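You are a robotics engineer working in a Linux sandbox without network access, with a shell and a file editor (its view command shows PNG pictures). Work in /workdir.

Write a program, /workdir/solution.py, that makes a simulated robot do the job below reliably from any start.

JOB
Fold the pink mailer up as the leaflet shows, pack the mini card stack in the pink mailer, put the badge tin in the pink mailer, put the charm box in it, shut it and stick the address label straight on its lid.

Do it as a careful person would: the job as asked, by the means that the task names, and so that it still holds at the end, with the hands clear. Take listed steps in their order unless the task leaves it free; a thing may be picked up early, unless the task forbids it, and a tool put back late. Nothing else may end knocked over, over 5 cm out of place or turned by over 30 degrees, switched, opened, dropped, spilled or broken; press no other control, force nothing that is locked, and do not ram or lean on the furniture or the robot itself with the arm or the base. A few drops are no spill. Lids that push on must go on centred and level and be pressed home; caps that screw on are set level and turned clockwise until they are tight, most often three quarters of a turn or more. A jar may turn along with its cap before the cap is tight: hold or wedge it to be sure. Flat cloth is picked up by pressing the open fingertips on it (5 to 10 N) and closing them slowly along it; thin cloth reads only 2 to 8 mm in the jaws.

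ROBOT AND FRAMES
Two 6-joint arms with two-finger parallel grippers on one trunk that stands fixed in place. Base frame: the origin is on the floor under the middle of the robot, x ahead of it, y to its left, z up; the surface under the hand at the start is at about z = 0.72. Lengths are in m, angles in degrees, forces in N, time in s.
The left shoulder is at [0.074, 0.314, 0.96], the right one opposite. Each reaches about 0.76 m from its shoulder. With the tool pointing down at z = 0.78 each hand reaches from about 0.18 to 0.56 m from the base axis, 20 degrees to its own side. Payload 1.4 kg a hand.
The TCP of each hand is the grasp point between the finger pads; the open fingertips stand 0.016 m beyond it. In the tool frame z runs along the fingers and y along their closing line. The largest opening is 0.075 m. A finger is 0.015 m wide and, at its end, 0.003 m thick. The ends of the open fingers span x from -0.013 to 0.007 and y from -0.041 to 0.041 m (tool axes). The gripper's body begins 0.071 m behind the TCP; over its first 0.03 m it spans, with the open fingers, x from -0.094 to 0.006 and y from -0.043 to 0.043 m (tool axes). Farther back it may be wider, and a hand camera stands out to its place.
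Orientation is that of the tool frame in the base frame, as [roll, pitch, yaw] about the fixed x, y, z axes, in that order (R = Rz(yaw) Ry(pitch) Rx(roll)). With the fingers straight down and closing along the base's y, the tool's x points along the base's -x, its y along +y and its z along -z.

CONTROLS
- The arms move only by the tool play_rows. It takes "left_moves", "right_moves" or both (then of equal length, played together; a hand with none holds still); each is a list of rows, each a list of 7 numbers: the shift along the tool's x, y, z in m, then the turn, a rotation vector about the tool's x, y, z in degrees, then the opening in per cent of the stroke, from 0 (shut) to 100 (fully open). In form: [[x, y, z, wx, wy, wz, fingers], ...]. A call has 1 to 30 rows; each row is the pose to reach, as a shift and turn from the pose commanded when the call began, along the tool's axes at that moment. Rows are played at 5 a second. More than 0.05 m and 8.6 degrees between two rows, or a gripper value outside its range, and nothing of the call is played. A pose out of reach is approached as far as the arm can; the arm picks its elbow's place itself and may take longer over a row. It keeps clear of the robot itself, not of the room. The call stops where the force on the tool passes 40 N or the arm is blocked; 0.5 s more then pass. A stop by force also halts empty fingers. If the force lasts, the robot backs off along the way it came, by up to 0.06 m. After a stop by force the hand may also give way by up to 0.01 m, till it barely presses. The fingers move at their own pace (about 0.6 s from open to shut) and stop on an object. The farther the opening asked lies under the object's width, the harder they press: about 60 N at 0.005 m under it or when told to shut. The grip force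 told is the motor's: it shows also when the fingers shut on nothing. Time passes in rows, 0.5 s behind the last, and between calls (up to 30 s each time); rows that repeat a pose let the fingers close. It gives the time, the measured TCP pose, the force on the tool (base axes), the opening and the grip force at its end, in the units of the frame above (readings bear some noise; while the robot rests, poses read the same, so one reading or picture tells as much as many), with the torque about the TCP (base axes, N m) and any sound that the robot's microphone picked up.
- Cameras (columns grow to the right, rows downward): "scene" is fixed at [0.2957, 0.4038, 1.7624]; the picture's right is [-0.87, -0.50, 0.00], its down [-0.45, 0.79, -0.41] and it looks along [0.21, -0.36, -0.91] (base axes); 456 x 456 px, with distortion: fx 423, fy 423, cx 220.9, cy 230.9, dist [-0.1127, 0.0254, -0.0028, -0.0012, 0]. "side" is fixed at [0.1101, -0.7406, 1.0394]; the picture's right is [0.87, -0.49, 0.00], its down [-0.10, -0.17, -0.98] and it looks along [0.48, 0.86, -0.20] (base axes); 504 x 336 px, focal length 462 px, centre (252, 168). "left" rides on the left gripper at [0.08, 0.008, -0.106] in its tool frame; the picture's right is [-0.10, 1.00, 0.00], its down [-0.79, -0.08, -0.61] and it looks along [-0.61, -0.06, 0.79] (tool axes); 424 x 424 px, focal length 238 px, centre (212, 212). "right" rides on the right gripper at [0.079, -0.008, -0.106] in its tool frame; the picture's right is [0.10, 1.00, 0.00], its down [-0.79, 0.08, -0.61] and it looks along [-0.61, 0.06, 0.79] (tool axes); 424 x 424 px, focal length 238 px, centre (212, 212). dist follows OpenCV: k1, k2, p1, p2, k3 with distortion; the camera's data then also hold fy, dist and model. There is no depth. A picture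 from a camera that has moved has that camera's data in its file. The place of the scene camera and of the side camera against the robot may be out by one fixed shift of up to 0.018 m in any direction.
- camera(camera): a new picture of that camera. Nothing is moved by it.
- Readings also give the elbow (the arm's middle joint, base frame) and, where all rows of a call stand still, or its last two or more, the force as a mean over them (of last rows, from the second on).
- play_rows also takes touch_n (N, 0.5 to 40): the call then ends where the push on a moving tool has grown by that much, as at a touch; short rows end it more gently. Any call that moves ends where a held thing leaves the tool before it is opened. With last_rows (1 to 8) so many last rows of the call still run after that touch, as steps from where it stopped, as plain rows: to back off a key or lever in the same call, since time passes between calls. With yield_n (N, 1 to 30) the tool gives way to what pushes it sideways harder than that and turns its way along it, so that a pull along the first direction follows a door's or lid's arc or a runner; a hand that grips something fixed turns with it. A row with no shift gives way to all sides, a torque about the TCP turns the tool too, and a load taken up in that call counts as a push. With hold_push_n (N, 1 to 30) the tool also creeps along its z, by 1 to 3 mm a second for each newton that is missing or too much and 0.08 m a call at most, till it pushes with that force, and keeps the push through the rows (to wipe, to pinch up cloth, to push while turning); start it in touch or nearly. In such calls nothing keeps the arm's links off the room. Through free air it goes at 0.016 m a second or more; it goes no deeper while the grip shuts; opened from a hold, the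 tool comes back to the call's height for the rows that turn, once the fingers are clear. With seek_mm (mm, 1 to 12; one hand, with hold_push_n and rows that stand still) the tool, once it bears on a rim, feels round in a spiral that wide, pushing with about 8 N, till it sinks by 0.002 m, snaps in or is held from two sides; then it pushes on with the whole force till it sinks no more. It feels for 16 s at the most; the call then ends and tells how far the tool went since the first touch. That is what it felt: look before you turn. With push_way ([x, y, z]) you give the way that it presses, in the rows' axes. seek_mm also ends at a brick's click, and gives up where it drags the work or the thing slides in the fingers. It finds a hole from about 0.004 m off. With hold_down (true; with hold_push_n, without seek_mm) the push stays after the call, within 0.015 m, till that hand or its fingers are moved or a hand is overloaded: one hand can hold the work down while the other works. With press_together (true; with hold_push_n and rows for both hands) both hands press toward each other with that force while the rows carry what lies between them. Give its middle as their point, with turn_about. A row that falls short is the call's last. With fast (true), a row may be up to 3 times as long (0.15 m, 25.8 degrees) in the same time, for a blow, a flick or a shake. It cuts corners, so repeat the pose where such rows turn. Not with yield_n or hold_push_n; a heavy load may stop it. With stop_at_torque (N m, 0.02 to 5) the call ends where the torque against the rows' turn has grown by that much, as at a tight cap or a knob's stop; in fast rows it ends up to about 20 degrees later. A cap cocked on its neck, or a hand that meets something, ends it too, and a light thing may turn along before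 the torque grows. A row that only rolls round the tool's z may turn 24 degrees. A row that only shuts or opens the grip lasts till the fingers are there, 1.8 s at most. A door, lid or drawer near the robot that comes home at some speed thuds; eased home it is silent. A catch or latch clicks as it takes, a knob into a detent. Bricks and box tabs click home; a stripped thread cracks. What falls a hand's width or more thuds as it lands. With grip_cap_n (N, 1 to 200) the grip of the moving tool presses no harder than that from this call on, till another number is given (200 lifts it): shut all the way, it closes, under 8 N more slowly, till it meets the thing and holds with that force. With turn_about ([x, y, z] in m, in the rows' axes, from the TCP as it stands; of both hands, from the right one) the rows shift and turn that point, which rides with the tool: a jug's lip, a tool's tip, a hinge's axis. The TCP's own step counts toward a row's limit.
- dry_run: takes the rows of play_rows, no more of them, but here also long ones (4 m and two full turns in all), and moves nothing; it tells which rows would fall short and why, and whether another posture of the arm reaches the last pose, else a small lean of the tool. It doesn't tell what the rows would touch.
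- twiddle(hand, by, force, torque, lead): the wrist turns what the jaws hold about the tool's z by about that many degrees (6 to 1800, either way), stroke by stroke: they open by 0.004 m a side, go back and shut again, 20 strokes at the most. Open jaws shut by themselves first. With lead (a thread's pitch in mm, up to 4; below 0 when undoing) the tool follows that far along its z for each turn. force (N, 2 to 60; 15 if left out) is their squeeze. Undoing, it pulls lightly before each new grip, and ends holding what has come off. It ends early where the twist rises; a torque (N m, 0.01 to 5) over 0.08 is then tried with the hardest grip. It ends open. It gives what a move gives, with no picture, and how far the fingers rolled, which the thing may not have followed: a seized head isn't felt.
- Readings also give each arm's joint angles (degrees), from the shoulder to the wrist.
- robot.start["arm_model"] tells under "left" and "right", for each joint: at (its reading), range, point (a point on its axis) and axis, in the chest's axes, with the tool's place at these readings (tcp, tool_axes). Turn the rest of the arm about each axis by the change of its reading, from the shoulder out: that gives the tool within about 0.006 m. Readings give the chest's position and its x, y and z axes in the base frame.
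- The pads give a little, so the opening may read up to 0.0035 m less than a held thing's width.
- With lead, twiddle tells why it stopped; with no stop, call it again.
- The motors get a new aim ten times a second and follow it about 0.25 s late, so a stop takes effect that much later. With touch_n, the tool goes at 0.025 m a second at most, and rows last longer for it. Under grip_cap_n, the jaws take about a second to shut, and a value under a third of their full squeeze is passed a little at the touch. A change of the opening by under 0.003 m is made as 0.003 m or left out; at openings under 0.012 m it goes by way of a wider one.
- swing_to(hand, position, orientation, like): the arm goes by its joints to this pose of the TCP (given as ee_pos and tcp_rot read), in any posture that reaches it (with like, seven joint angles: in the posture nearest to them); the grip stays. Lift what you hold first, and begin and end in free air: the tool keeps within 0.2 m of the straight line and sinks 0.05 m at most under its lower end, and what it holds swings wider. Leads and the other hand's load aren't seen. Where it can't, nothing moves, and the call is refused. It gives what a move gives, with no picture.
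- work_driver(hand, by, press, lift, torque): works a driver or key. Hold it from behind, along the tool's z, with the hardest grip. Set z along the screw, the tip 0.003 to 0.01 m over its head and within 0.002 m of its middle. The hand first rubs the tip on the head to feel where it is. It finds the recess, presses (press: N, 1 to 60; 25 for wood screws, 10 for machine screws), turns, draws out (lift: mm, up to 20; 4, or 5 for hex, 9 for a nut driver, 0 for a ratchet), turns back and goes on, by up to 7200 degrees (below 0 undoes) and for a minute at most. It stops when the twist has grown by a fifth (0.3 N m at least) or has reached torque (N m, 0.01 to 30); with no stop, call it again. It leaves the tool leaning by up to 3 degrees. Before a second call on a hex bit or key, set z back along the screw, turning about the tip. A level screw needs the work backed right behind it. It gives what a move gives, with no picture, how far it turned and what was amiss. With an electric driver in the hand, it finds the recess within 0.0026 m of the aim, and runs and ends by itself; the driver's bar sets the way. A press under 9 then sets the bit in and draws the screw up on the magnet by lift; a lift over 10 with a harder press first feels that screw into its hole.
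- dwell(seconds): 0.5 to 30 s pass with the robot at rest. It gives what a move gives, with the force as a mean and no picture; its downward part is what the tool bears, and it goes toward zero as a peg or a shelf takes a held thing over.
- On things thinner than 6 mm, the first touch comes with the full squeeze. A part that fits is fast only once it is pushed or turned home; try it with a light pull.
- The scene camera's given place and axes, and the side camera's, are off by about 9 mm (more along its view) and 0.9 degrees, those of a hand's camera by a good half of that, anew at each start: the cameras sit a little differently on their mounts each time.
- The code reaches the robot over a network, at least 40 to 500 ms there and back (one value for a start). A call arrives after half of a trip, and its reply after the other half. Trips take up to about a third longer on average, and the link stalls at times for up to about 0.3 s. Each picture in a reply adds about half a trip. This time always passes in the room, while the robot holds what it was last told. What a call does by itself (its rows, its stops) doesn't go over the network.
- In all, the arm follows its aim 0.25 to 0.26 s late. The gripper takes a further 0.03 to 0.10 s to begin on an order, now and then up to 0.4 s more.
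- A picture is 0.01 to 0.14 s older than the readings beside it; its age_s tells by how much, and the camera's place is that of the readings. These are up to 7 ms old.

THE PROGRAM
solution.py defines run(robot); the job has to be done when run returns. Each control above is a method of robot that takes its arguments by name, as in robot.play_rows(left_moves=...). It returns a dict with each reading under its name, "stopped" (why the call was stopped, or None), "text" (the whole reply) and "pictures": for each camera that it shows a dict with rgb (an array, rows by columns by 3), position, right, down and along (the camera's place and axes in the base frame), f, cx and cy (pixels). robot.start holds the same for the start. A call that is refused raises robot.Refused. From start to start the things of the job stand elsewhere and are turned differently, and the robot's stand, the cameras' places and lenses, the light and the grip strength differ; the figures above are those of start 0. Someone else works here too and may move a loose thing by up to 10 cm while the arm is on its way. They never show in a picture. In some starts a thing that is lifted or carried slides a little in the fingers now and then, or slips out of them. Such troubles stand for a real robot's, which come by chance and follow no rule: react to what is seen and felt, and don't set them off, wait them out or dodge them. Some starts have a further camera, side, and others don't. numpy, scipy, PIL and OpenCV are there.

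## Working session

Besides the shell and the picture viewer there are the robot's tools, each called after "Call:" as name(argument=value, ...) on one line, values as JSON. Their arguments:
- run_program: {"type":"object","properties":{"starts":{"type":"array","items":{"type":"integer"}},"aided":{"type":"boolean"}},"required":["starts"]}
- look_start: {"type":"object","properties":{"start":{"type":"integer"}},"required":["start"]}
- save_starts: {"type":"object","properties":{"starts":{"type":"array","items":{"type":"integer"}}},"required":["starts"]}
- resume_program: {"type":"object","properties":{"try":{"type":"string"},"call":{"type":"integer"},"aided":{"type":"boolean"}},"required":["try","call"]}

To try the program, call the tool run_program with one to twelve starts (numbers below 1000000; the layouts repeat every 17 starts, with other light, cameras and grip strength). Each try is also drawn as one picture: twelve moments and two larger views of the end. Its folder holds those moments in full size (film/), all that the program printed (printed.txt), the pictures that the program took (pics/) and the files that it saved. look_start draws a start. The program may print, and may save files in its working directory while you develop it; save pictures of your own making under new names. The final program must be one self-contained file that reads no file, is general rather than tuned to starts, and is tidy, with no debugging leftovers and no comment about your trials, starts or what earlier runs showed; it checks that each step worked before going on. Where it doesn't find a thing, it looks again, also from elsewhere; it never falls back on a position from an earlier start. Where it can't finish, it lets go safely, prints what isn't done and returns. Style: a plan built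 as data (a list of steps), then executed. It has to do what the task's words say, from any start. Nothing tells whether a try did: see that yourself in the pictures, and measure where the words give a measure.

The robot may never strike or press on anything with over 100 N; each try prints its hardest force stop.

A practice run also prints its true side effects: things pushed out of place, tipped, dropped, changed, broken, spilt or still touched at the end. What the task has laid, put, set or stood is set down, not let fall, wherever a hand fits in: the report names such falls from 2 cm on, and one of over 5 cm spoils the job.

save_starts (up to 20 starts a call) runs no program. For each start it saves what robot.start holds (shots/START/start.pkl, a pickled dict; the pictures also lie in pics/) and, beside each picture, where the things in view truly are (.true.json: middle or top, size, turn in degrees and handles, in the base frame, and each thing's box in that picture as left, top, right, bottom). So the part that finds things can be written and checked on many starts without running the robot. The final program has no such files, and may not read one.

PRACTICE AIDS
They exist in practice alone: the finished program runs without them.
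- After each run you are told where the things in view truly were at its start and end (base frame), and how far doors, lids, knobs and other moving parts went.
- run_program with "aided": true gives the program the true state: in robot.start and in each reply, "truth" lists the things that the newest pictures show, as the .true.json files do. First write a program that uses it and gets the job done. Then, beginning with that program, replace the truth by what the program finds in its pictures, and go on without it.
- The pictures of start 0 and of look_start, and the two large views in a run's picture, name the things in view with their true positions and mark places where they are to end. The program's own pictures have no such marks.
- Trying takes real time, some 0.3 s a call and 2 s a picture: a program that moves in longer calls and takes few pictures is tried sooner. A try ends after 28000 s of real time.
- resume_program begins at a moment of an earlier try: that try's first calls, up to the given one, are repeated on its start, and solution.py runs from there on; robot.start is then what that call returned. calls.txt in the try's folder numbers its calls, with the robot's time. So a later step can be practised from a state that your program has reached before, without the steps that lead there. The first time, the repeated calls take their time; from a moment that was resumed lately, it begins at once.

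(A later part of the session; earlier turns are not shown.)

```bash
cd /workdir; cat src/d_see.py
```

```text
# ---------------------------------------------------------------- seeing the mailer

COLOURS = {"pink": (190, 146, 158), "wood": (175, 155, 122), "white": (205, 205, 205), "paper": (160, 156, 150),
           "slate": (62, 66, 75), "blue": (55, 79, 110), "yellow": (195, 172, 68), "purple": (102, 70, 142),
           "teal": (50, 115, 118), "black": (32, 32, 33), "floor": (75, 58, 38), "red": (150, 85, 85),
           "lilac": (200, 170, 215)}


class Picture:
    """A picture, its camera's pose, and how pink each of its pixels is."""

    def __init__(self, data):
        self.rgb = np.asarray(data["rgb"], np.float32)
        self.focal, self.centre = vec(data["f"], data.get("fy", data["f"])), vec(data["cx"], data["cy"]) - 0.5
        self.distortion = np.zeros(5) if data.get("dist") is None else data["dist"]
        self.pose = self.given = camera_pose(data)
        red, green, blue = np.moveaxis(cv2.GaussianBlur(self.rgb, (0, 0), 0.6), -1, 0)
        magenta = np.sqrt(red * blue) - green
        clear = (magenta > 0.12 * green + 3) & (red > blue) & (red > 70)
        self.pink = magenta / (np.median(magenta[clear]) if clear.sum() > 200 else 35)
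        self.cast = np.median(self.rgb[clear], axis=0) / COLOURS["pink"] if clear.sum() > 200 else np.ones(3)
        dark = (red < 0.42 * np.percentile(red, 85)) & (self.pink < 0.4)
        self.hidden = cv2.dilate(cv2.morphologyEx(dark.astype(np.uint8), cv2.MORPH_OPEN, np.ones((6, 6))), np.ones((7, 7)))
        self.covered = np.pad(np.zeros(np.subtract(red.shape, 4), np.uint8), 2, constant_values=1)
        self.hidden |= self.covered

    @property
    def eye(self):
        return self.pose[:3, 3]

    def project(self, points):
        local = (points - self.eye) @ self.pose[:3, :3]
        x, y = np.moveaxis(np.clip(local[..., :2] / np.maximum(local[..., 2:], 1), -1.3, 1.3), -1, 0)
        k1, k2, p1, p2, k3 = self.distortion
        r = x * x + y * y
        radial = 1 + r * (k1 + r * (k2 + r * k3))
        return np.stack([x * radial + 2 * p1 * x * y + p2 * (r + 2 * x * x),
                         y * radial + 2 * p2 * x * y + p1 * (r + 2 * y * y)], -1) * self.focal + self.centre

    def at(self, image, pixels, order=1):
        return map_coordinates(image, np.moveaxis(pixels[..., ::-1], -1, 0), order=order, mode="nearest")

    def hide(self, centres, radii):
        """Mark the pixels that these balls cover."""
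        depths = (centres - self.eye) @ self.pose[:3, 2]
        for pixel, radius, depth in zip(self.project(centres), radii, depths):
            if depth > 1.5 * radius + 20:
                cv2.circle(self.covered, tuple(int(round(p)) for p in pixel), int(self.focal[0] * (radius + 2) / depth + 1), 1, -1)
        self.hidden |= self.covered


def card_model():
    """Points along all panels' outlines with their outward directions, and the planes that bound each panel."""
    owners, points, outward, planes = [], [], [], np.tile(vec(0, 0, 0, -1), (len(PANELS), 10, 1))
    for index, panel in enumerate(PANELS.values()):
        planes[index, :2] = (0, 0, 1, -CARD / 2), (0, 0, -1, -CARD / 2)
        for k, (a, b) in enumerate(zip(panel.outline, np.roll(panel.outline, -1, 0))):
            normal = np.r_[unit(b - a)[::-1] * (1, -1), 0]
            planes[index, 2 + k] = np.r_[normal, -normal[:2] @ a]
            count = int(np.linalg.norm(b - a) / 5)
            for share in (np.arange(count) + 0.5) / max(count, 1):
                owners.append(index), points.append(np.r_[a + (b - a) * share, 0]), outward.append(normal)
    return np.array(owners), np.array(points), np.array(outward), planes


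OWNERS, OUTLINE, OUTWARD, PLANES = card_model()


def carried_by(hinge):
    """The panels that turn with a hinge."""
    names = [hinge]
    for name, panel in PANELS.items():
        names += [name] * (panel.parent in names)
    return names


CARRIED = {hinge: np.isin(list(PANELS), carried_by(hinge)) for hinge in PANELS}
Edges = namedtuple("Edges", "owners points outward pixels normals slopes")


def first_hits(frames, eye, points):
    """For the lines of sight through points: the panel met first (-1 for none), and whether on one of its faces."""
    planes = (PLANES @ inv(frames)).reshape(-1, 4).astype(np.float32)
    rates = ((points - eye).astype(np.float32) @ planes[:, :3].T).reshape(-1, *PLANES.shape[:2])
    rates[np.abs(rates) < 1e-6] = 1e-6
    crossings = -(planes @ np.r_[eye, 1].astype(np.float32)).reshape(PLANES.shape[:2]) / rates
    entries, exits = np.where(rates < 0, crossings, 0), np.where(rates > 0, crossings, np.inf).min(-1)
    depths = entries.max(-1)
    depths[depths >= exits] = np.inf
    panels, rays = depths.argmin(1), np.arange(len(points))
    met = np.isfinite(depths[rays, panels])
    return np.where(met, panels, -1), met & (entries[rays, panels].argmax(-1) < 2)


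def visible_edges(picture, mailer, among=slice(None)):
    """The points at which a pink face should border on something else in a picture."""
    frames = np.array(list(mailer.frames().values()))
    owners, own = OWNERS[among], frames[OWNERS[among]]
    points = own[:, :3, 3] + np.einsum("nij,nj->ni", own[:, :3, :3], OUTLINE[among])
    outward = np.einsum("nij,nj->ni", own[:, :3, :3], OUTWARD[among])
    points += own[:, :3, 2] * CARD / 2 * np.sign(((picture.eye - points) * own[:, :3, 2]).sum(1))[:, None]
    pixels = picture.project(points)
    rates = np.stack([picture.project(points + step) - pixels for step in np.eye(3)], -1)
    along = np.einsum("nij,nj->ni", rates, np.cross(own[:, :3, 2], outward))
    normals = unit(along[:, ::-1] * (1, -1) + 1e-9)
    slopes = np.einsum("ni,nij->nj", normals, rates)
    scale = (slopes * outward).sum(1, keepdims=True)
    edges = Edges(owners, points, outward, pixels, normals * np.sign(scale), slopes * np.sign(scale))
    keep = np.flatnonzero((picture.at(picture.hidden, pixels, 0) == 0) & (np.abs(scale[:, 0]) > 0.15) & (np.linalg.norm(along, axis=1) > 0.15))
    step = outward[keep] / np.abs(scale[keep])
    keep = keep[(seen := ~first_hits(frames, picture.eye, points[keep] + 2.4 * step)[1])]
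    inside, face = first_hits(frames, picture.eye, points[keep] - 2 * step[seen])
    return Edges(*[field[keep[face & (inside == owners[keep])]] for field in edges])


def edge_offsets(picture, edges, reach):
    """How far outward of each expected edge the pink ends in the picture, and how clearly."""
    steps = np.arange(-reach - 2, reach + 2.1, 0.5)
    pixels = edges.pixels[:, None] + steps[:, None] * edges.normals[:, None]
    pink = picture.at(picture.pink, pixels)
    capped = np.clip(pink, 0, 0.8) / 0.8
    clearness = (capped[:, :-8] + capped[:, 1:-7] + capped[:, 2:-6]) / 3 - np.minimum(capped[:, 6:-2], capped[:, 8:])
    fall = pink[:, 2:-6] - pink[:, 6:-2]
    rating = np.clip(clearness, 0, 1) * np.clip(fall, 0, 1.5) * np.exp(-(steps[4:-4] / reach) ** 2) * (picture.at(picture.hidden, pixels[:, 4:-4], 0) == 0)
    rows, best = np.arange(len(pink)), np.clip(rating.argmax(1), 1, len(steps) - 10)
    before, peak, after = (fall[rows, best + k] for k in (-1, 0, 1))
    offsets = steps[4 + best] + np.clip(0.25 * (after - before) / np.maximum(2 * peak - before - after, 1e-3), -0.75, 0.75)
    return offsets, np.clip(clearness[rows, best], 0, 1) * (rating[rows, best] > 0.03)


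def agreement(picture, mailer, among=slice(None), reach=2.5):
    """For each edge point that should be in view, how well the picture bears it out (0 to 1)."""
    offsets, clearness = edge_offsets(picture, visible_edges(picture, mailer, among), reach)
    return np.clip(clearness / 0.6, 0, 1) / (1 + (offsets / (0.7 * reach)) ** 4)


def scan(picture, pose, ranges, steps, radius, template):
    """The pose, within ranges of x, y and heading, at which a template's points meet the highest values.

    For each step's size the template gives images, points in the thing's frame, and their weights.
    """
    scale = picture.focal[0] / np.linalg.norm(picture.eye - pose[:3, 3])
    for step in steps:
        sizes = vec(step, step, np.degrees(step / radius))
        x, y, heading = grid(*[np.arange(-n, n + 1) * size for n, size in zip(np.ceil(ranges / sizes), sizes)])
        poses, ratings = pose @ shift(x, y) @ turn(2, heading), 0
        for image, points, weights in template(step):
            blurred = cv2.GaussianBlur(image, (0, 0), max(0.5 * step * scale, 0.6))
            ratings += np.concatenate([picture.at(blurred, picture.project(apply(part, points)), int(step * scale < 1.5)) @ weights
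                                       for part in np.array_split(poses, len(poses) // 2000 + 1)])
        pose, ranges = poses[ratings.argmax()], 1.4 * sizes * (np.asarray(ranges) > 0)
    return pose


def search(picture, mailer, distance, angle):
    """The mailer moved over the table, by up to this distance and angle, to where its outline suits the picture best."""
    pink = np.where(picture.hidden, 0.5, np.clip(picture.pink * 2 - 0.5, 0, 1)).astype(np.float32)
    frames = np.array(list(mailer.frames().values()))
    points = frames[OWNERS, :3, 3] + np.einsum("nij,nj->ni", frames[OWNERS, :3, :3], OUTLINE)
    outward = np.einsum("nij,nj->ni", frames[OWNERS, :3, :3], OUTWARD)
    rim = np.flatnonzero(first_hits(frames, picture.eye, points + 10 * outward)[0] < 0)
    rim = rim[::len(rim) // 120 + 1]
    pairs = apply(inv(mailer.pose), np.concatenate([points[rim] - 9 * outward[rim], points[rim] + 9 * outward[rim]]))
    return mailer.folded({}, scan(picture, mailer.pose, (distance, distance, angle), (14, 6, 2.5), 170,
                                  lambda step: [(pink, pairs, np.repeat([1, -1], len(rim)))]))


def fit(picture, mailer, spread, hinges, reaches=(10, 7, 5, 4, 3, 3), start=None):
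    """The mailer adjusted to a picture's edges, and the information that these hold on its pose and the named hinges.

    `spread` tells how unsure its pose is (shifts and turns in its own frame), `hinges` how unsure each angle.
    """
    weights, state = np.r_[spread, list(hinges.values())] ** -2.0, start or mailer
    for reach in reaches:
        edges, frames = visible_edges(picture, state), state.frames()
        offsets, clearness = edge_offsets(picture, edges, reach)
        turning = [np.radians(np.cross(edges.points - frame[:3, 3], edges.slopes) @ frame[:3, :3])
                   for frame in [state.pose] + [frames[name] for name in hinges]]
        rates = np.column_stack([edges.slopes @ state.pose[:3, :3], turning[0]]
                                + [-rate[:, 1] * CARRIED[name][edges.owners] for name, rate in zip(hinges, turning[1:])])
        known = np.r_[six_of(inv(mailer.pose) @ state.pose), [state.angles[name] - mailer.angles[name] for name in hinges]]
        change = np.zeros(len(weights))
        for tolerance in np.linspace(reach, max(reach / 4, 0.8), 5):
            trust = 0.4 * clearness ** 2 / (1 + ((offsets - rates @ change) / tolerance) ** 2) ** 2
            information = rates.T @ (trust[:, None] * rates)
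            change = np.linalg.solve(information + np.diag(weights), rates.T @ (trust * offsets) - weights * known)
        state = state.folded({name: state.angles[name] + step for name, step in zip(hinges, change[6:])}, state.pose @ pose_of(change[:6]))
    return state, information


# ---------------------------------------------------------------- calibrating

ARM_SPREAD = np.repeat(vec(2, 2, 10, 1, 6, 0.6), 3)
SCENE_SPREAD = np.repeat(vec(14, 1.0), 3)
HAND_JITTER = np.repeat(vec(0.7, 0.2), 3)
SEEN_FINGERTIPS = vec((4.7, -39.2, 14.8), (4.7, 39.2, 14.8))
LINE_OF_SIGHT = unit(vec(-0.3, 0, 1))
Sighting = namedtuple("Sighting", "side picture joints mailer weight")


def photograph(cell, side=None):
    """A picture of one hand's camera or of the scene camera, with the camera's calibrated pose and the arms marked."""
    name = SIDE.get(side, "scene")
    for _ in range(4 if side else 0):
        before = cell.arms[side].reading
        cell.wait(0.5)
        if np.abs(cell.arms[side].reading - before).max() < 1:
            break
    picture = Picture(cell.call("camera", camera=name)["pictures"][name])
    picture.cast = cell.casts.setdefault(name, picture.cast)
    picture.pose = cell.arms[side].pose @ cell.arms[side].true_lens() if side else picture.given @ pose_of(cell.scene_error)
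    if side:
        burden = cell.arms[side].burden
        picture.hide(apply(cell.arms[side].pose, burden[None, :3]), burden[3:])
    for other in set(SIDE) - {side}:
        arm = cell.arms[other]
        links = arm.true_links(arm.joints)
        picture.hide(*arm.balls(links, arm.width))
        for a, b in zip(links[1:3], links[2:4]):
            picture.hide(np.linspace(a[:3, 3], b[:3, 3], 10), np.full(10, 35))
    return picture


def viewing(cell, side, point, distances, attitudes, cost=0.0):
    """The best of the poses in which a hand's camera sees a point from one of these distances, clear of the fingers."""
    lens = cell.arms[side].lens[:3, 3]
    poses = np.concatenate([placed(attitudes, point, lens + distance * LINE_OF_SIGHT) for distance in distances])
    cost = (cost + np.zeros((len(distances), len(attitudes))) + np.arange(len(distances))[:, None]).ravel()
    return cell.choose(side, [Stage(poses, OPEN, cell.mailer, (), cost), Stage(shift(z=-35) @ poses, OPEN, cell.mailer)])[0].poses


def fingertip_pixels(pictures, arm):
    """Where the open fingers end in a hand's pictures; they are what stays dark in all of them."""
    light = np.percentile([picture.rgb.max(2) for picture in pictures], 75, axis=0).astype(np.float32)
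    found = []
    for u, v in pictures[0].project(apply(pictures[0].pose @ inv(arm.lens), SEEN_FINGERTIPS)).astype(int) - 45:
        window = cv2.resize(light[v:v + 100, u:u + 90], None, fx=4, fy=4)
        labels = cv2.connectedComponents((window < (np.percentile(window, 2) + np.median(window[:200])) / 2).astype(np.uint8))[1]
        rows, columns = np.nonzero(labels == np.bincount(labels[-1], minlength=2)[1:].argmax() + 1)
        if not len(rows) or rows.min() == 0:
            raise Trouble(f"the {arm.name} hand's fingertips are not seen")
        found.append((u + (columns[rows < rows.min() + 5].mean() + 0.5) / 4 - 0.5, v + rows.min() / 4 - 0.5))
    return np.array(found)


def sight(cell, side):
    """How the flat mailer lies before a camera, and how much that finding counts; None if it is not made out."""
    picture = photograph(cell, side)
    mailer, information = fit(picture, cell.mailer, (40, 40, 20, 4, 4, 8), {}, (16, 12, 9, 6, 4, 3, 2, 2), search(picture, cell.mailer, 42, 9))
    borne_out = agreement(picture, mailer)
    if borne_out.sum() < 35 or borne_out.mean() < 0.7:
        return None
    doubt = inv(information + 1e-4 * np.eye(6))
    if side:
        tool = inv(mailer.pose) @ cell.arms[side].pose
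        lever = np.transpose([six_of(tool @ pose_of(step) @ inv(tool)) for step in np.diag(HAND_JITTER)])
        doubt += lever @ lever.T
    return Sighting(side, picture, side and cell.arms[side].joints, inv(picture.pose) @ mailer.pose, inv(np.linalg.cholesky(doubt)))


def explain(cell, sightings, fingertips):
    """Adjust the arms, the cameras and the mailer's place to all sightings; tells how badly each is then met."""
    def misfits(values):
        cell.arms[LEFT].errors, cell.arms[RIGHT].errors, cell.scene_error, place = np.split(values, (18, 36, 42))
        cell.mailer = Mailer(flat_pose(*place))
        cameras = {None: iter([s.picture.given @ pose_of(cell.scene_error) for s in sightings if not s.side])}
        for side in {s.side for s in sightings} - {None}:
            arm = cell.arms[side]
            cameras[side] = iter(arm.true_links(np.array([s.joints for s in sightings if s.side == side]))[-1] @ arm.true_lens())
        parts = [s.weight @ six_of(inv(next(cameras[s.side]) @ s.mailer) @ cell.mailer.pose) for s in sightings]
        for side, (picture, pixels) in fingertips.items():
            seen = picture.project(apply(picture.pose @ inv(cell.arms[side].true_lens()), SEEN_FINGERTIPS))
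            parts.append((seen - pixels).ravel() / 0.5)
        return np.concatenate(parts + [values[:42] / np.r_[ARM_SPREAD, ARM_SPREAD, SCENE_SPREAD]])

    start = np.r_[cell.arms[LEFT].errors, cell.arms[RIGHT].errors, cell.scene_error, cell.mailer.pose[:2, 3], heading_of(cell.mailer.pose)]
    best = least_squares(misfits, start, loss="soft_l1", f_scale=2.5, x_scale="jac", max_nfev=8).x
    return np.linalg.norm(misfits(best)[:6 * len(sightings)].reshape(-1, 6), axis=1)


def varied_views(cell, side, count):
    """Poses for looking at the flat mailer whose joint angles differ as much as they can."""
    attitudes = ATTITUDES[-ATTITUDES[:, 2, 2] > cos(50)]
    lens = cell.arms[side].lens[:3, 3]
    poses = np.concatenate([placed(attitudes, apply(cell.mailer.pose, vec(x, side * y, 0)), lens + 250 * LINE_OF_SIGHT)
                            for x, y in ((-40, 0), (0, 90), (60, 0), (110, 40))])
    joints, cost = cell.rate(side, Stage(poses, OPEN, cell.mailer))
    good = np.flatnonzero(cost + cell.rate(side, Stage(shift(z=-45) @ poses, OPEN, cell.mailer))[1] < 1)
    if len(good) < count:
        raise Trouble(f"the {SIDE[side]} hand cannot get a view of the mailer")
    chosen = [good[np.linalg.norm(joints[good] - np.median(joints[good], axis=0), axis=1).argmin()]]
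    while len(chosen) < count:
        chosen.append(good[np.linalg.norm((joints[good, None] - joints[chosen]) * (1, 1, 1, 1, 1, 0.6), axis=2).min(1).argmax()])
    return poses[chosen[:1] + sorted(chosen[1:], key=lambda i: joints[i, 5])]


def calibrate(cell):
    """Find the flat mailer and, by looking at it from many sides, the errors of the arms and of the cameras."""
    for side, arm in cell.arms.items():
        arm.errors, cell.scene_error = np.zeros(18), np.zeros(6)
        cell.park(side)
    cell.mailer = search(photograph(cell), Mailer(flat_pose(360, -90, 0)), 240, 54)
    sightings, fingertips = [sight(cell, None)], {}
    if sightings[0] is None:
        raise Trouble("the flat mailer is not seen")
    for side in SIDE:
        for pose in varied_views(cell, side, 7):
            cell.travel(side, pose, OPEN)
            sightings += filter(None, [sight(cell, side)])
            misfits = explain(cell, sightings, fingertips)
        pictures = [s.picture for s in sightings if s.side == side]
        if len(pictures) < 5:
            raise Trouble(f"the {SIDE[side]} camera has too few good views of the mailer")
        fingertips[side] = pictures[0], fingertip_pixels(pictures, cell.arms[side])
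        cell.park(side)
    misfits = explain(cell, sightings + list(filter(None, [sight(cell, None)])), fingertips)
    say("   misfits", misfits)
    if np.sort(misfits)[-2] > 6 or misfits[[0, -1]].max() > 6:
        raise Trouble("the pictures of the mailer do not agree")


# ---------------------------------------------------------------- following the mailer

def support(picture, mailer):
    return (agreement(picture, mailer, reach=3) - 0.4).sum()


def swept(picture, mailer, paths):
    """Of several ways in which the mailer may be folded, the one that the picture bears out best; a great change needs good grounds."""
    def merit(angles):
        change = max((abs(angle - mailer.angles[name]) for name, angle in angles.items()), default=0)
        return support(picture, mailer.folded(angles)) - min(change / 4, 4)

    return mailer.folded(max([{}] + paths, key=merit))


def span(hinge, low, high):
    """Angles of a hinge between two bounds, in steps that suit the length of what it carries."""
    step = 2 if hinge in ("back wall", "lid") or "outer" in hinge else 3.5
    return [{hinge: angle} for angle in np.arange(low, high + 1, step)]


def follow_mailer(picture, mailer, choices, moved, height):
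    """The mailer as a picture shows it, how well it does, and how unsure the pose and the angles then are."""
    hinges = {name: 0.7 + angle / 25 for name, angle in list(mailer.angles.items())[1:] if angle > 2}
    hinges.update({name: 6 for paths in choices for name in paths[0]})

    def fitted(far):
        spread = np.r_[far, far, height, height / 3, height / 3, far / 2]
        state = fit(picture, search(picture, mailer, far, far / 3) if far > 10 else mailer, spread, hinges, (10, 7, 5))[0]
        for paths in choices:
            state = swept(picture, state, paths)
        guess = mailer.folded({name: state.angles[name] for paths in choices for name in paths[0]})
        state, information = fit(picture, guess, spread, hinges, (5, 4, 3, 3), state)
        doubts = np.sqrt(np.diag(inv(information + np.diag(np.r_[spread, list(hinges.values())] ** -2.0))))
        return state, agreement(picture, state), dict(zip(hinges, doubts[6:]), pose=np.linalg.norm(doubts[[0, 1, 5]]))

    near, far = fitted(3.0), fitted(moved)
    return far if support(picture, far[0]) > support(picture, near[0]) + 5 else near


def take_in(cell, picture, guess, choices, moved, height):
    """Bring the model of the mailer up to date with a picture, if that bears it out; tells whether it does."""
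    state, borne_out, doubts = follow_mailer(picture, guess, choices, moved, height)
    cell.looked(picture, state, borne_out, doubts)
    if borne_out.sum() > 0.52 * len(borne_out) + 5:
        cell.mailer = state
    return cell.mailer is state


def look(cell, side=None, choices=(), moved=14.0):
    """Bring the model of the mailer up to date with a new picture, and give that picture.

    `choices` are lists of ways in which parts of it may be folded. If it is not where it was, it is looked for.
    """
    picture = photograph(cell, side)
    if not take_in(cell, picture, cell.mailer, choices, moved, 3.0 if side else 0.7):
        scene = photograph(cell) if side else picture
        if not any(take_in(cell, scene, guess, choices, 14.0, 0.7) for guess in (cell.mailer, search(scene, cell.mailer, 130, 36))):
            raise Trouble("the mailer is not made out")
        if side:
            take_in(cell, picture, cell.mailer, choices, 8.0, 3.0)
    return picture


def overlooking(cell, side, point, distances, toward=(0, 0, -1)):
    """A pose from which a hand's camera looks at a point, as nearly in this direction as there is room."""
    sights = ATTITUDES[:, :3, :3] @ LINE_OF_SIGHT @ unit(vec(*toward))
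    return viewing(cell, side, point, distances, ATTITUDES[sights > cos(45)], 60 * (1 - sights[sights > cos(45)]))


def overviews(cell):
    """Pictures of the table: first the scene camera's, then those of the hands' cameras from several places."""
    for side in SIDE:
        cell.park(side)
    yield photograph(cell)
    for side in SIDE:
        for y in (400, 200, 0):
            cell.travel(side, overlooking(cell, side, vec(430, side * y, TABLE), (320, 280), (0.3, 0, -1)), OPEN)
            yield photograph(cell, side)
        cell.park(side)
```

```bash
cd /workdir; cat src/g_pack.py src/h_label.py
```

```text
# ---------------------------------------------------------------- packing

SLACK = 7.0


def carrying(cell, side, *legs):
    """Work of several legs, with free travel between them, in which a hand keeps the same grip on a thing."""
    legs = [[stage._replace(other=ALONE) for stage in leg] for leg in legs]
    cost = sum(cell.rate_alike(side, leg)[1] for leg in legs)
    if not np.isfinite(cost).any():
        raise Trouble(f"no clear way for the {SIDE[side]} hand")
    return Work(cost.min(), side, [[pick(stage, cost.argmin()) for stage in leg] for leg in legs], None, cell.mailer)


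def in_mailer(cell, point):
    return (np.abs(apply(inv(cell.mailer.pose), point)[:2]) < (HALF_DEPTH, WING_HINGE)).all()


def pile(cell):
    """The pose of an item set on what lies in the middle of the mailer already, in the mailer's frame."""
    tops = [pose[2, 3] + MAT_TOP + ITEM_HEIGHT for pose in cell.packed.values() if np.linalg.norm(pose[:2, 3]) < 60]
    return flat_pose(7, 0, 90, max(tops + [CARD]) - MAT_TOP)


def fetching(cell, name, lengthwise):
    """Stages that take an item by two sides, and stages that set it on the pile in the mailer, leaning away from the lid."""
    width, disc = THINGS[name].size[0 if lengthwise else 1], not THINGS[name].ranges[2]
    yaw, nod, cant, fin = grid(range(90 * lengthwise, 360, 30 if disc else 180), range(0, 64, 7), range(-12, 13, 3), (90, -90))
    opening, cost = min(width + 20, OPEN), ((nod - 14) / 14) ** 2 + (cant / 2.5) ** 2 + 8 * lengthwise
    take = skimming(turn(0, cant) @ attitude(0, 0, nod), (MAT_TOP + 3) * UP, 0, opening)
    take = cell.places[name] @ turn(2, yaw) @ shift(z=-0.4 * np.abs(cant)) @ take
    lay = skimming(turn(1, -7) @ attitude(fin, fin, np.minimum(nod, 42)), (MAT_TOP + 5) * UP, 0, width)
    lay = cell.mailer.pose @ shift(*pile(cell)[:3, 3]) @ lay
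    over = shift(z=WALL_HEIGHT + 22 - MAT_TOP - pile(cell)[2, 3] + np.maximum(nod - 42, 0)) @ shift(*-6 * cell.mailer.pose[:3, 0]) @ lay
    yielding = cell.mailer.folded({"front wall": 84, "lid": min(cell.mailer.angles["lid"], 0) - 5, "tuck flap": min(cell.mailer.angles["tuck flap"], 0) - 10})
    return ([Stage(shift(z=height) @ take @ shift(z=-back), opening, cell.mailer, (name, "mat"), cost)
             for height, back in ((15, 40), (0, 0), (12, 0), (30, 55))],
            [Stage(poses, width + SLACK, yielding, ("front wall", "back wall", "lid", "base"))
             for poses in (shift(*-25 * cell.mailer.pose[:3, 0] + 10 * UP) @ over, over, lay)])


def plan_packing(cell, side, name):
    length, width = THINGS[name].size[:2]
    work = easiest(lambda lengthwise: carrying(cell, side, *fetching(cell, name, lengthwise)), (False, True)[:1 + (width < length < OPEN - 10)])
    if work is None:
        raise Trouble(f"the {SIDE[side]} hand cannot get at the {name}")
    return work


def spot(cell, side, name):
    """Find a thing anew: with a hand's camera or, failing that, with the scene camera and the arms out of the way."""
    picture = photograph(cell, side)
    pose = locate(picture, THINGS[name], cell.places[name], (120, 120, THINGS[name].ranges[2]))
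    cell.found(picture, name, pose)
    if pose is not None:
        return note_place(cell, name, pose)
    seek(cell, [name])


def approach(cell, side, name):
    """Bring a hand over an item, going by its own camera; gives the stages that take it and those that lay it down."""
    for _ in range(4):
        expected, (take, lay) = cell.places[name], plan_packing(cell, side, name).stages
        cell.travel(side, take[0].poses, take[0].opening)
        spot(cell, side, name)
        if remoteness(expected, cell.places[name]) < 25:
            if not np.allclose(cell.arms[side].target, take[0].poses, atol=3):
                cell.travel(side, take[0].poses, take[0].opening)
            return [stage._replace(poses=cell.places[name] @ inv(expected) @ stage.poses) for stage in take], lay
    raise Trouble(f"the {name} does not stay where it was seen")


def pack(cell, name):
    side = arranged(cell, lambda side: plan_packing(cell, side, name), (LEFT, RIGHT)).side
    cell.park(-side)
    take, lay = approach(cell, side, name)
    arm, planned = cell.arms[side], lay[0].mailer

    def check_grip():
        if abs(arm.width + SLACK - lay[0].opening) > 6:
            raise Trouble(f"the {name} is not in the fingers")

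    rows = cell.track(side, [Way(shift(z=8) @ take[1].poses @ shift(z=-16))], 10)
    cell.play({side: rows + cell.track(side, ways_of(take[1:2]), 4, rows)})
    cell.trace("at", side, SIDE[side])
    cell.move(side, Way(None, 0), rest=6, grip_cap_n=18)
    cell.trace("grip", side, SIDE[side])
    check_grip()
    cell.move(side, *[Way(stage.poses) for stage in take[2:]], pace=12)
    cell.blocks.pop(name)
    cell.carried = side, take
    arm.burden = np.r_[FINGERTIP - (0, 0, 6), THINGS[name].size[0] / 2]
    cell.travel(side, lay[0].poses, pace=9)
    check_grip()
    look(cell, side)
    lay = following(cell, lay, planned)
    rows = cell.track(side, [Way(lay[1].poses), Way(shift(z=12) @ lay[2].poses)], 8)
    cell.play({side: rows + cell.track(side, [Way(lay[2].poses)], 4, rows)})
    cell.trace("down", side, SIDE[side])
    check_grip()
    cell.move(side, Way(None, lay[0].opening), rest=2, grip_cap_n=200)
    arm.burden, cell.carried = EMPTY, None
    cell.follow(side, lay[1::-1], pace=10)
    cell.move(side, Way(None, OPEN))
    picture = photograph(cell, side)
    pose = locate(picture, THINGS[name], cell.mailer.pose @ pile(cell), (50, 70, THINGS[name].ranges[2]))
    cell.found(picture, name, pose)
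    if pose is None or not in_mailer(cell, pose[:3, 3]):
        raise Trouble(f"the {name} is not seen in the mailer")
    cell.packed[name] = inv(cell.mailer.pose) @ pose


def find_item(cell, name):
    """Find an item after a mishap: it may lie in the mailer already."""
    pose = locate(photograph(cell), THINGS[name], cell.mailer.pose @ pile(cell), (40, 70, THINGS[name].ranges[2]))
    if pose is not None and in_mailer(cell, pose[:3, 3]):
        cell.packed[name] = inv(cell.mailer.pose) @ pose
        cell.blocks.pop(name, None)
    else:
        seek(cell, [name])


# ---------------------------------------------------------------- shutting

def gripping_lid(mailer, side):
    """A stage in which the fingers reach down over the tuck flap and grip the lid."""
    along, tilt, flip = grid(side * vec(0, 25, 50), range(-24, 25, 8), (1, -1))
    return Stage(gripping(mailer.frames()["lid"], LID_DEPTH - 9, along, tilt, flip), 40, mailer, ("lid", "tuck flap"),
                 (tilt / 16) ** 2 + (along / 25) ** 2, FREE, ALONE)


def follow_braced(cell, side, stages, pace, backed=None):
    """Follow stages while the other hand, which grips the work or stands behind it, pushes back as hard."""
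    arm, other = cell.arms[side], cell.arms[-side]
    rows = cell.track(side, ways_of(stages), pace)
    levers = apply(arm.true_links(np.array([joints for joints, _, _ in rows]))[-1], FINGERTIP) - apply(other.target, FINGERTIP)
    back = cell.mailer.pose[:3, 0]
    cell.play({side: rows, -side: [(other.aim, other.grip, wrench(-force[:3], lever) if backed is None else wrench(-back * max(force[:3] @ back, 0)))
                                   for (_, _, force), lever in zip(rows, levers)]})


def fold_wing(cell, side, top=172, seconds=10):
    wing = f"{SIDE[side]} lid wing"
    work = begin(cell, arranged(cell, lambda side: plan_work(cell, side, turning_in(cell.mailer, side, wing, (38, -side * 52), top), 2,
                                                             gripping_lid(cell.mailer, -side)), [side]))
    cell.follow(side, work[:2], pace=9)
    cell.trace("in", side, SIDE[side])
    follow_braced(cell, side, work[2:] + [work[-1]._replace(force=1.3 * work[-1].force)], 9)
    back, rest = eased(cell, work, wing, seconds)
    cell.trace("held", side, "scene")
    follow_braced(cell, side, back, 12)
    cell.mailer = cell.mailer.folded({wing: rest})
    lift_off(cell, side)
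    lift_off(cell, -side, 40, 85)
    review(cell, side, span(wing, 0, 120))


def creasing(mailer, side, top):
    """Stages in which the fingers grip the tuck flap from its side and turn it down, leaning the lid back."""
    flap = "tuck flap"
    out, tilt, flip = grid((24, 34), range(20, 111, 10), (1, -1))

    def stage(angle, opening=0.0):
        state = mailer.folded({flap: angle, "lid": mailer.angles["lid"] - 22 * angle / top})
        return Stage(gripping(state.frames()[flap], out, side * 58, side * tilt, flip), opening, state, (flap, f"{SIDE[side]} lid wing"),
                     ((tilt - 60) / 40) ** 2)

    around = stage(mailer.angles[flap], 34)
    return [around._replace(poses=around.poses @ shift(z=-55)), around] + [stage(angle) for angle in np.linspace(mailer.angles[flap], top, 9)]


def crease_tuck(cell, top=110, seconds=6):
    planned = arranged(cell, lambda side: plan_work(cell, side, creasing(cell.mailer, side, top), 10, gripping_front(cell.mailer, side, 6)), (RIGHT, LEFT))
    side, work = planned.side, begin(cell, planned)
    cell.follow(side, work[:2], pace=7)
    cell.trace("at", side, SIDE[side])
    cell.move(side, Way(None, 0), rest=1, grip_cap_n=200)
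    cell.follow(side, work[2:], pace=9)
    cell.trace("turn", side, "scene")
    back, rest = eased(cell, work[2:], "tuck flap", seconds)
    cell.follow(side, back[:-1], pace=12)
    cell.mailer = cell.mailer.folded({"tuck flap": rest})
    lift_off(cell, side, 34)
    lift_off(cell, -side, 34)
    review(cell, side, span("lid", -20, 20), span("tuck flap", 0, 90))


def shutting(mailer, side):
    """Stages that pinch the tuck flap toward the lid, swing both down until the flap is behind the front wall, and press the lid home."""
    flap, nods = "tuck flap", range(-45, 46, 5)
    ajar, bent, along = mailer.angles["lid"], mailer.angles[flap], side * 10

    def pinch(lid, tuck, out, slack, wall=90):
        lid, tuck = max(lid, ajar), max(tuck, bent)
        state, lean = mailer.folded({"back wall": wall, "lid": lid, flap: tuck}), np.clip(lid - 22, 0, 34)
        frames, point = state.frames(), state.point(flap, out, along, -CARD / 2)
        width = (apply(inv(frames["lid"]), point)[2] + CARD / 2) / cos(lid - lean)
        stage = straddling(state, point, 180, -lean, min(width + slack, OPEN), (flap, "lid", "front wall"), nods)
        across = resistance(flap, tuck, bent) / out
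        moment = resistance("lid", lid, ajar) - across * (out + LID_DEPTH * cos(tuck))
        if slack < 0:
            drive = frames["lid"][:3, 2] * moment / (LID_DEPTH + out * cos(tuck) - width * sin(lid - lean))
        else:
            drive = frames[flap][:3, 0] * moment / LID_DEPTH / sin(tuck)
        return stage._replace(force=wrench(across * frames[flap][:3, 2] + drive))

    def press(lid, tuck, lean, opening, force):
        state = mailer.folded({"back wall": 90, "lid": lid, flap: tuck})
        stage = straddling(state, state.point("lid", LID_DEPTH - 36, along, -CARD / 2), 180, -lean, opening, (flap, "lid", "front wall"), nods, -1)
        return stage._replace(force=wrench(force * state.frames()["lid"][:3, 2]))

    stages = [pinch(*values) for values in ((ajar, bent, 28, OPEN, mailer.angles["back wall"]), (ajar + 4, bent + 12, 32, OPEN), (ajar + 7, 86, 34, OPEN),
                                            (ajar + 11, 108, 35, OPEN), (16, 114, 37, 6), (28, 116, 37, -2), (40, 116, 37, -5), (50, 116, 37, -5),
                                            (58, 116, 37, -5), (66, 112, 37, -4))]
    stages += [press(*values) for values in ((74, 100, 26, 45, 2), (80, 95, 16, 56, 2.5), (86, 92, 8, 70, 3), (91, 90, 5, OPEN, 4), (92, 90, 5, OPEN, 8))]
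    clear = shift(*-14 * mailer.frames()[flap][:3, 2]) @ stages[0].poses
    return [Stage(shift(z=height) @ clear, OPEN, mailer, (flap,)) for height in (40, 0)] + stages


def backing(mailer, side):
    """A stage in which the shut fingers stand behind the middle of the back wall."""
    return pushing(mailer, side, "back wall", (46, side * 8), mailer.angles["back wall"])._replace(other=ALONE)


LID_IN_DOUBT = [{"lid": 90, "tuck flap": 90}] + [{"lid": lid, "tuck flap": tuck} for lid in range(-8, 90, 4) for tuck in range(40, 111, 20)]


def shut_lid(cell):
    planned = arranged(cell, lambda side: plan_work(cell, side, shutting(cell.mailer, side), 16, backing(cell.mailer, -side)), (RIGHT, LEFT))
    side, work = planned.side, begin(cell, planned)
    for a, b in ((0, 3), (3, 5), (5, 7), (7, 9), (9, 11), (11, 14), (14, 17)):
        follow_braced(cell, side, work[a:b], 7, vec(1, 1, 0))
        cell.trace("shut", side, "scene")
        cell.trace("back", -side)
    cell.wait(2)
    cell.mailer = work[-1].mailer
    lift_off(cell, -side)
    lift_off(cell, side)
    review(cell, side, LID_IN_DOUBT)
# ---------------------------------------------------------------- labelling

LABEL = "address label"
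LABEL_GRIP = shift(14 - LABEL_LENGTH / 2)
BARE_LABEL = Thing([Face(("white", "paper"), *rim(oblong(LABEL_LENGTH, LABEL_WIDTH), 0))], (0, 0, 0), 0, None)


def examine(cell, side, name, distance=200):
    """Bring a hand's camera over a thing and find its place there."""
    for _ in range(3):
        expected, centre = cell.places[name], apply(cell.places[name], vec(0, 0, THINGS[name].size[2]))
        cell.travel(side, overlooking(cell, side, centre, (distance, distance + 40)), OPEN)
        spot(cell, side, name)
        if remoteness(expected, cell.places[name]) < 45:
            return
    raise Trouble(f"the {name} does not stay where it was seen")


def label_place(mailer):
    """Where the leaflet shows the label on the lid."""
    return mailer.frames()["lid"] @ shift(HALF_DEPTH, -19, -CARD / 2) @ turn(1, 180)


def labelling(cell):
    """Stages that take the label by the end that stands out from the feeder and draw it off, and stages that lay it on the lid."""
    yaw, pitch, fin = grid(range(-40, 41, 10), range(25, 56, 5), (90, -90))
    grips = LABEL_GRIP @ turn(2, yaw) @ attitude(fin, 0, 90 - pitch) @ shift(*-FINGERTIP)
    cost, label = (yaw / 8) ** 2 + ((pitch - 30) / 8) ** 2, cell.places[LABEL] @ shift(z=FEEDER_TOP)
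    lid = label_place(cell.mailer)
    return ([Stage(label @ motion @ grips @ shift(z=-back), opening, cell.mailer, touches, cost)
             for motion, back, opening, touches in ((shift(z=5), 45, 36, ()), (shift(), 0, 36, (LABEL,)), (shift(), 0, 0, (LABEL,)),
                                                    (shift(-10, 0, 12), 0, 0, (LABEL,)), (shift(-15, 0, 70), 0, 0, ()))],
            [Stage(lid @ motion @ grips, opening, cell.mailer, ("lid",))
             for motion, opening in ((shift(-3, 0, 75), 0), (shift(-3, 0, 4), 0), (shift(-3, 0, 7), 8), (shift(-20, 0, 7), 8), (shift(-24, 0, 45), 8))])


def dabbing(mailer, spots, force):
    """A stage in which the shut fingers press on the label at one of some spots, given in its frame."""
    attitudes = flat_pose(0, 0, heading_of(mailer.pose), 0) @ ATTITUDES[-ATTITUDES[:, 2, 2] > cos(50)]
    down = np.concatenate([skimming(attitudes, apply(label_place(mailer), vec(*spot, 0))) for spot in spots])
    return Stage(down, 0, mailer, ("lid",), 8 * (1 + down[:, 2, 2]), wrench(-force * UP), ALONE)


def plan_labelling(cell, side):
    work = carrying(cell, side, *labelling(cell))
    pin = holding(cell, -side, dabbing(cell.mailer, [(24, 0)], 4), work.stages[1])
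    return work._replace(effort=work.effort + cell.effort, pin=pin)


def lay_label(cell):
    side = arranged(cell, lambda side: plan_labelling(cell, side), (RIGHT, LEFT)).side
    arm = cell.arms[side]
    cell.park(-side)
    examine(cell, side, LABEL)
    work = plan_labelling(cell, side)
    take, lay = work.stages
    cell.travel(side, take[0].poses, take[0].opening)
    cell.follow(side, take[1:2], pace=6)
    cell.move(side, Way(None, 0), rest=3, grip_cap_n=10)
    cell.follow(side, take[3:4], pace=3)
    cell.follow(side, take[4:], pace=8)
    cell.trace("peeled", side, "scene")
    cell.carried = side, [take[0], take[1], take[3], take[4]]
    gripped = inv(take[2].poses) @ cell.places[LABEL] @ shift(z=FEEDER_TOP) @ LABEL_GRIP
    pitch = np.degrees(np.arcsin(abs(gripped[2, 2])))
    nominal = gripped @ turn(1, pitch + 4) @ inv(LABEL_GRIP)
    arm.burden = np.r_[nominal[:3, 3], 44]
    cell.travel(side, lay[0].poses, pace=8)
    arm.burden = EMPTY
    cell.travel(-side, standoff(cell.mailer, work.pin), 0)
    picture = look(cell, -side)
    *lay, pin = following(cell, lay + [work.pin], work.mailer)
    if not cell.mock:
        held = locate(picture, BARE_LABEL, arm.pose @ nominal, (25, 25, 30))
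        say("   label in hand", picture.rating, held is not None and six_of(inv(arm.pose @ nominal) @ held))
        if held is None:
            raise Trouble("the label is not in the fingers")
        lay = [stage._replace(poses=stage.poses @ nominal @ inv(held) @ arm.pose) for stage in lay]
    cell.move(side, Way(shift(z=50) @ lay[1].poses), pace=8)
    cell.follow(side, lay[1:2], pace=4)
    cell.trace("laid", side, SIDE[-side])
    rows = cell.track(-side, [Way(shift(z=8) @ pin.poses)], 12)
    cell.play({-side: rows + cell.track(-side, [Way(pin.poses), Way(None, None, pin.force)], 4, rows)})
    cell.trace("pinned", -side, SIDE[-side])
    cell.carried = None
    cell.follow(side, lay[2:3], rest=2, grip_cap_n=200)
    cell.follow(side, lay[3:], pace=5)
    cell.trace("let go", side, SIDE[-side])
    lift_off(cell, -side)


def dabbing_all(mailer):
    dabs = [dabbing(mailer, [spot], 4) for spot in ((0, 0), (-28, 0), (-28, 18), (28, 18), (28, -18), (-28, -18))]
    return [dabs[0]._replace(poses=shift(z=50) @ dabs[0].poses, force=FREE)] + [
        dab._replace(poses=shift(z=height) @ dab.poses, force=share * dab.force) for dab in dabs for height, share in ((14, 0), (4, 0), (0, 1), (14, 0))]


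def press_label(cell):
    planned = arranged(cell, lambda side: plan_work(cell, side, dabbing_all(cell.mailer), 24), (LEFT, RIGHT))
    side, work = planned.side, begin(cell, planned)
    cell.follow(side, work, pace=6)
    lift_off(cell, side)
    for hand in SIDE:
        cell.park(hand)
    picture = look(cell)
    if not cell.mock:
        pose = locate(picture, BARE_LABEL, label_place(cell.mailer), (30, 30, 30))
        say("   label on lid", picture.rating, pose is not None and six_of(inv(label_place(cell.mailer)) @ pose))
        if pose is None:
            raise Trouble("the label is not seen on the lid")
```

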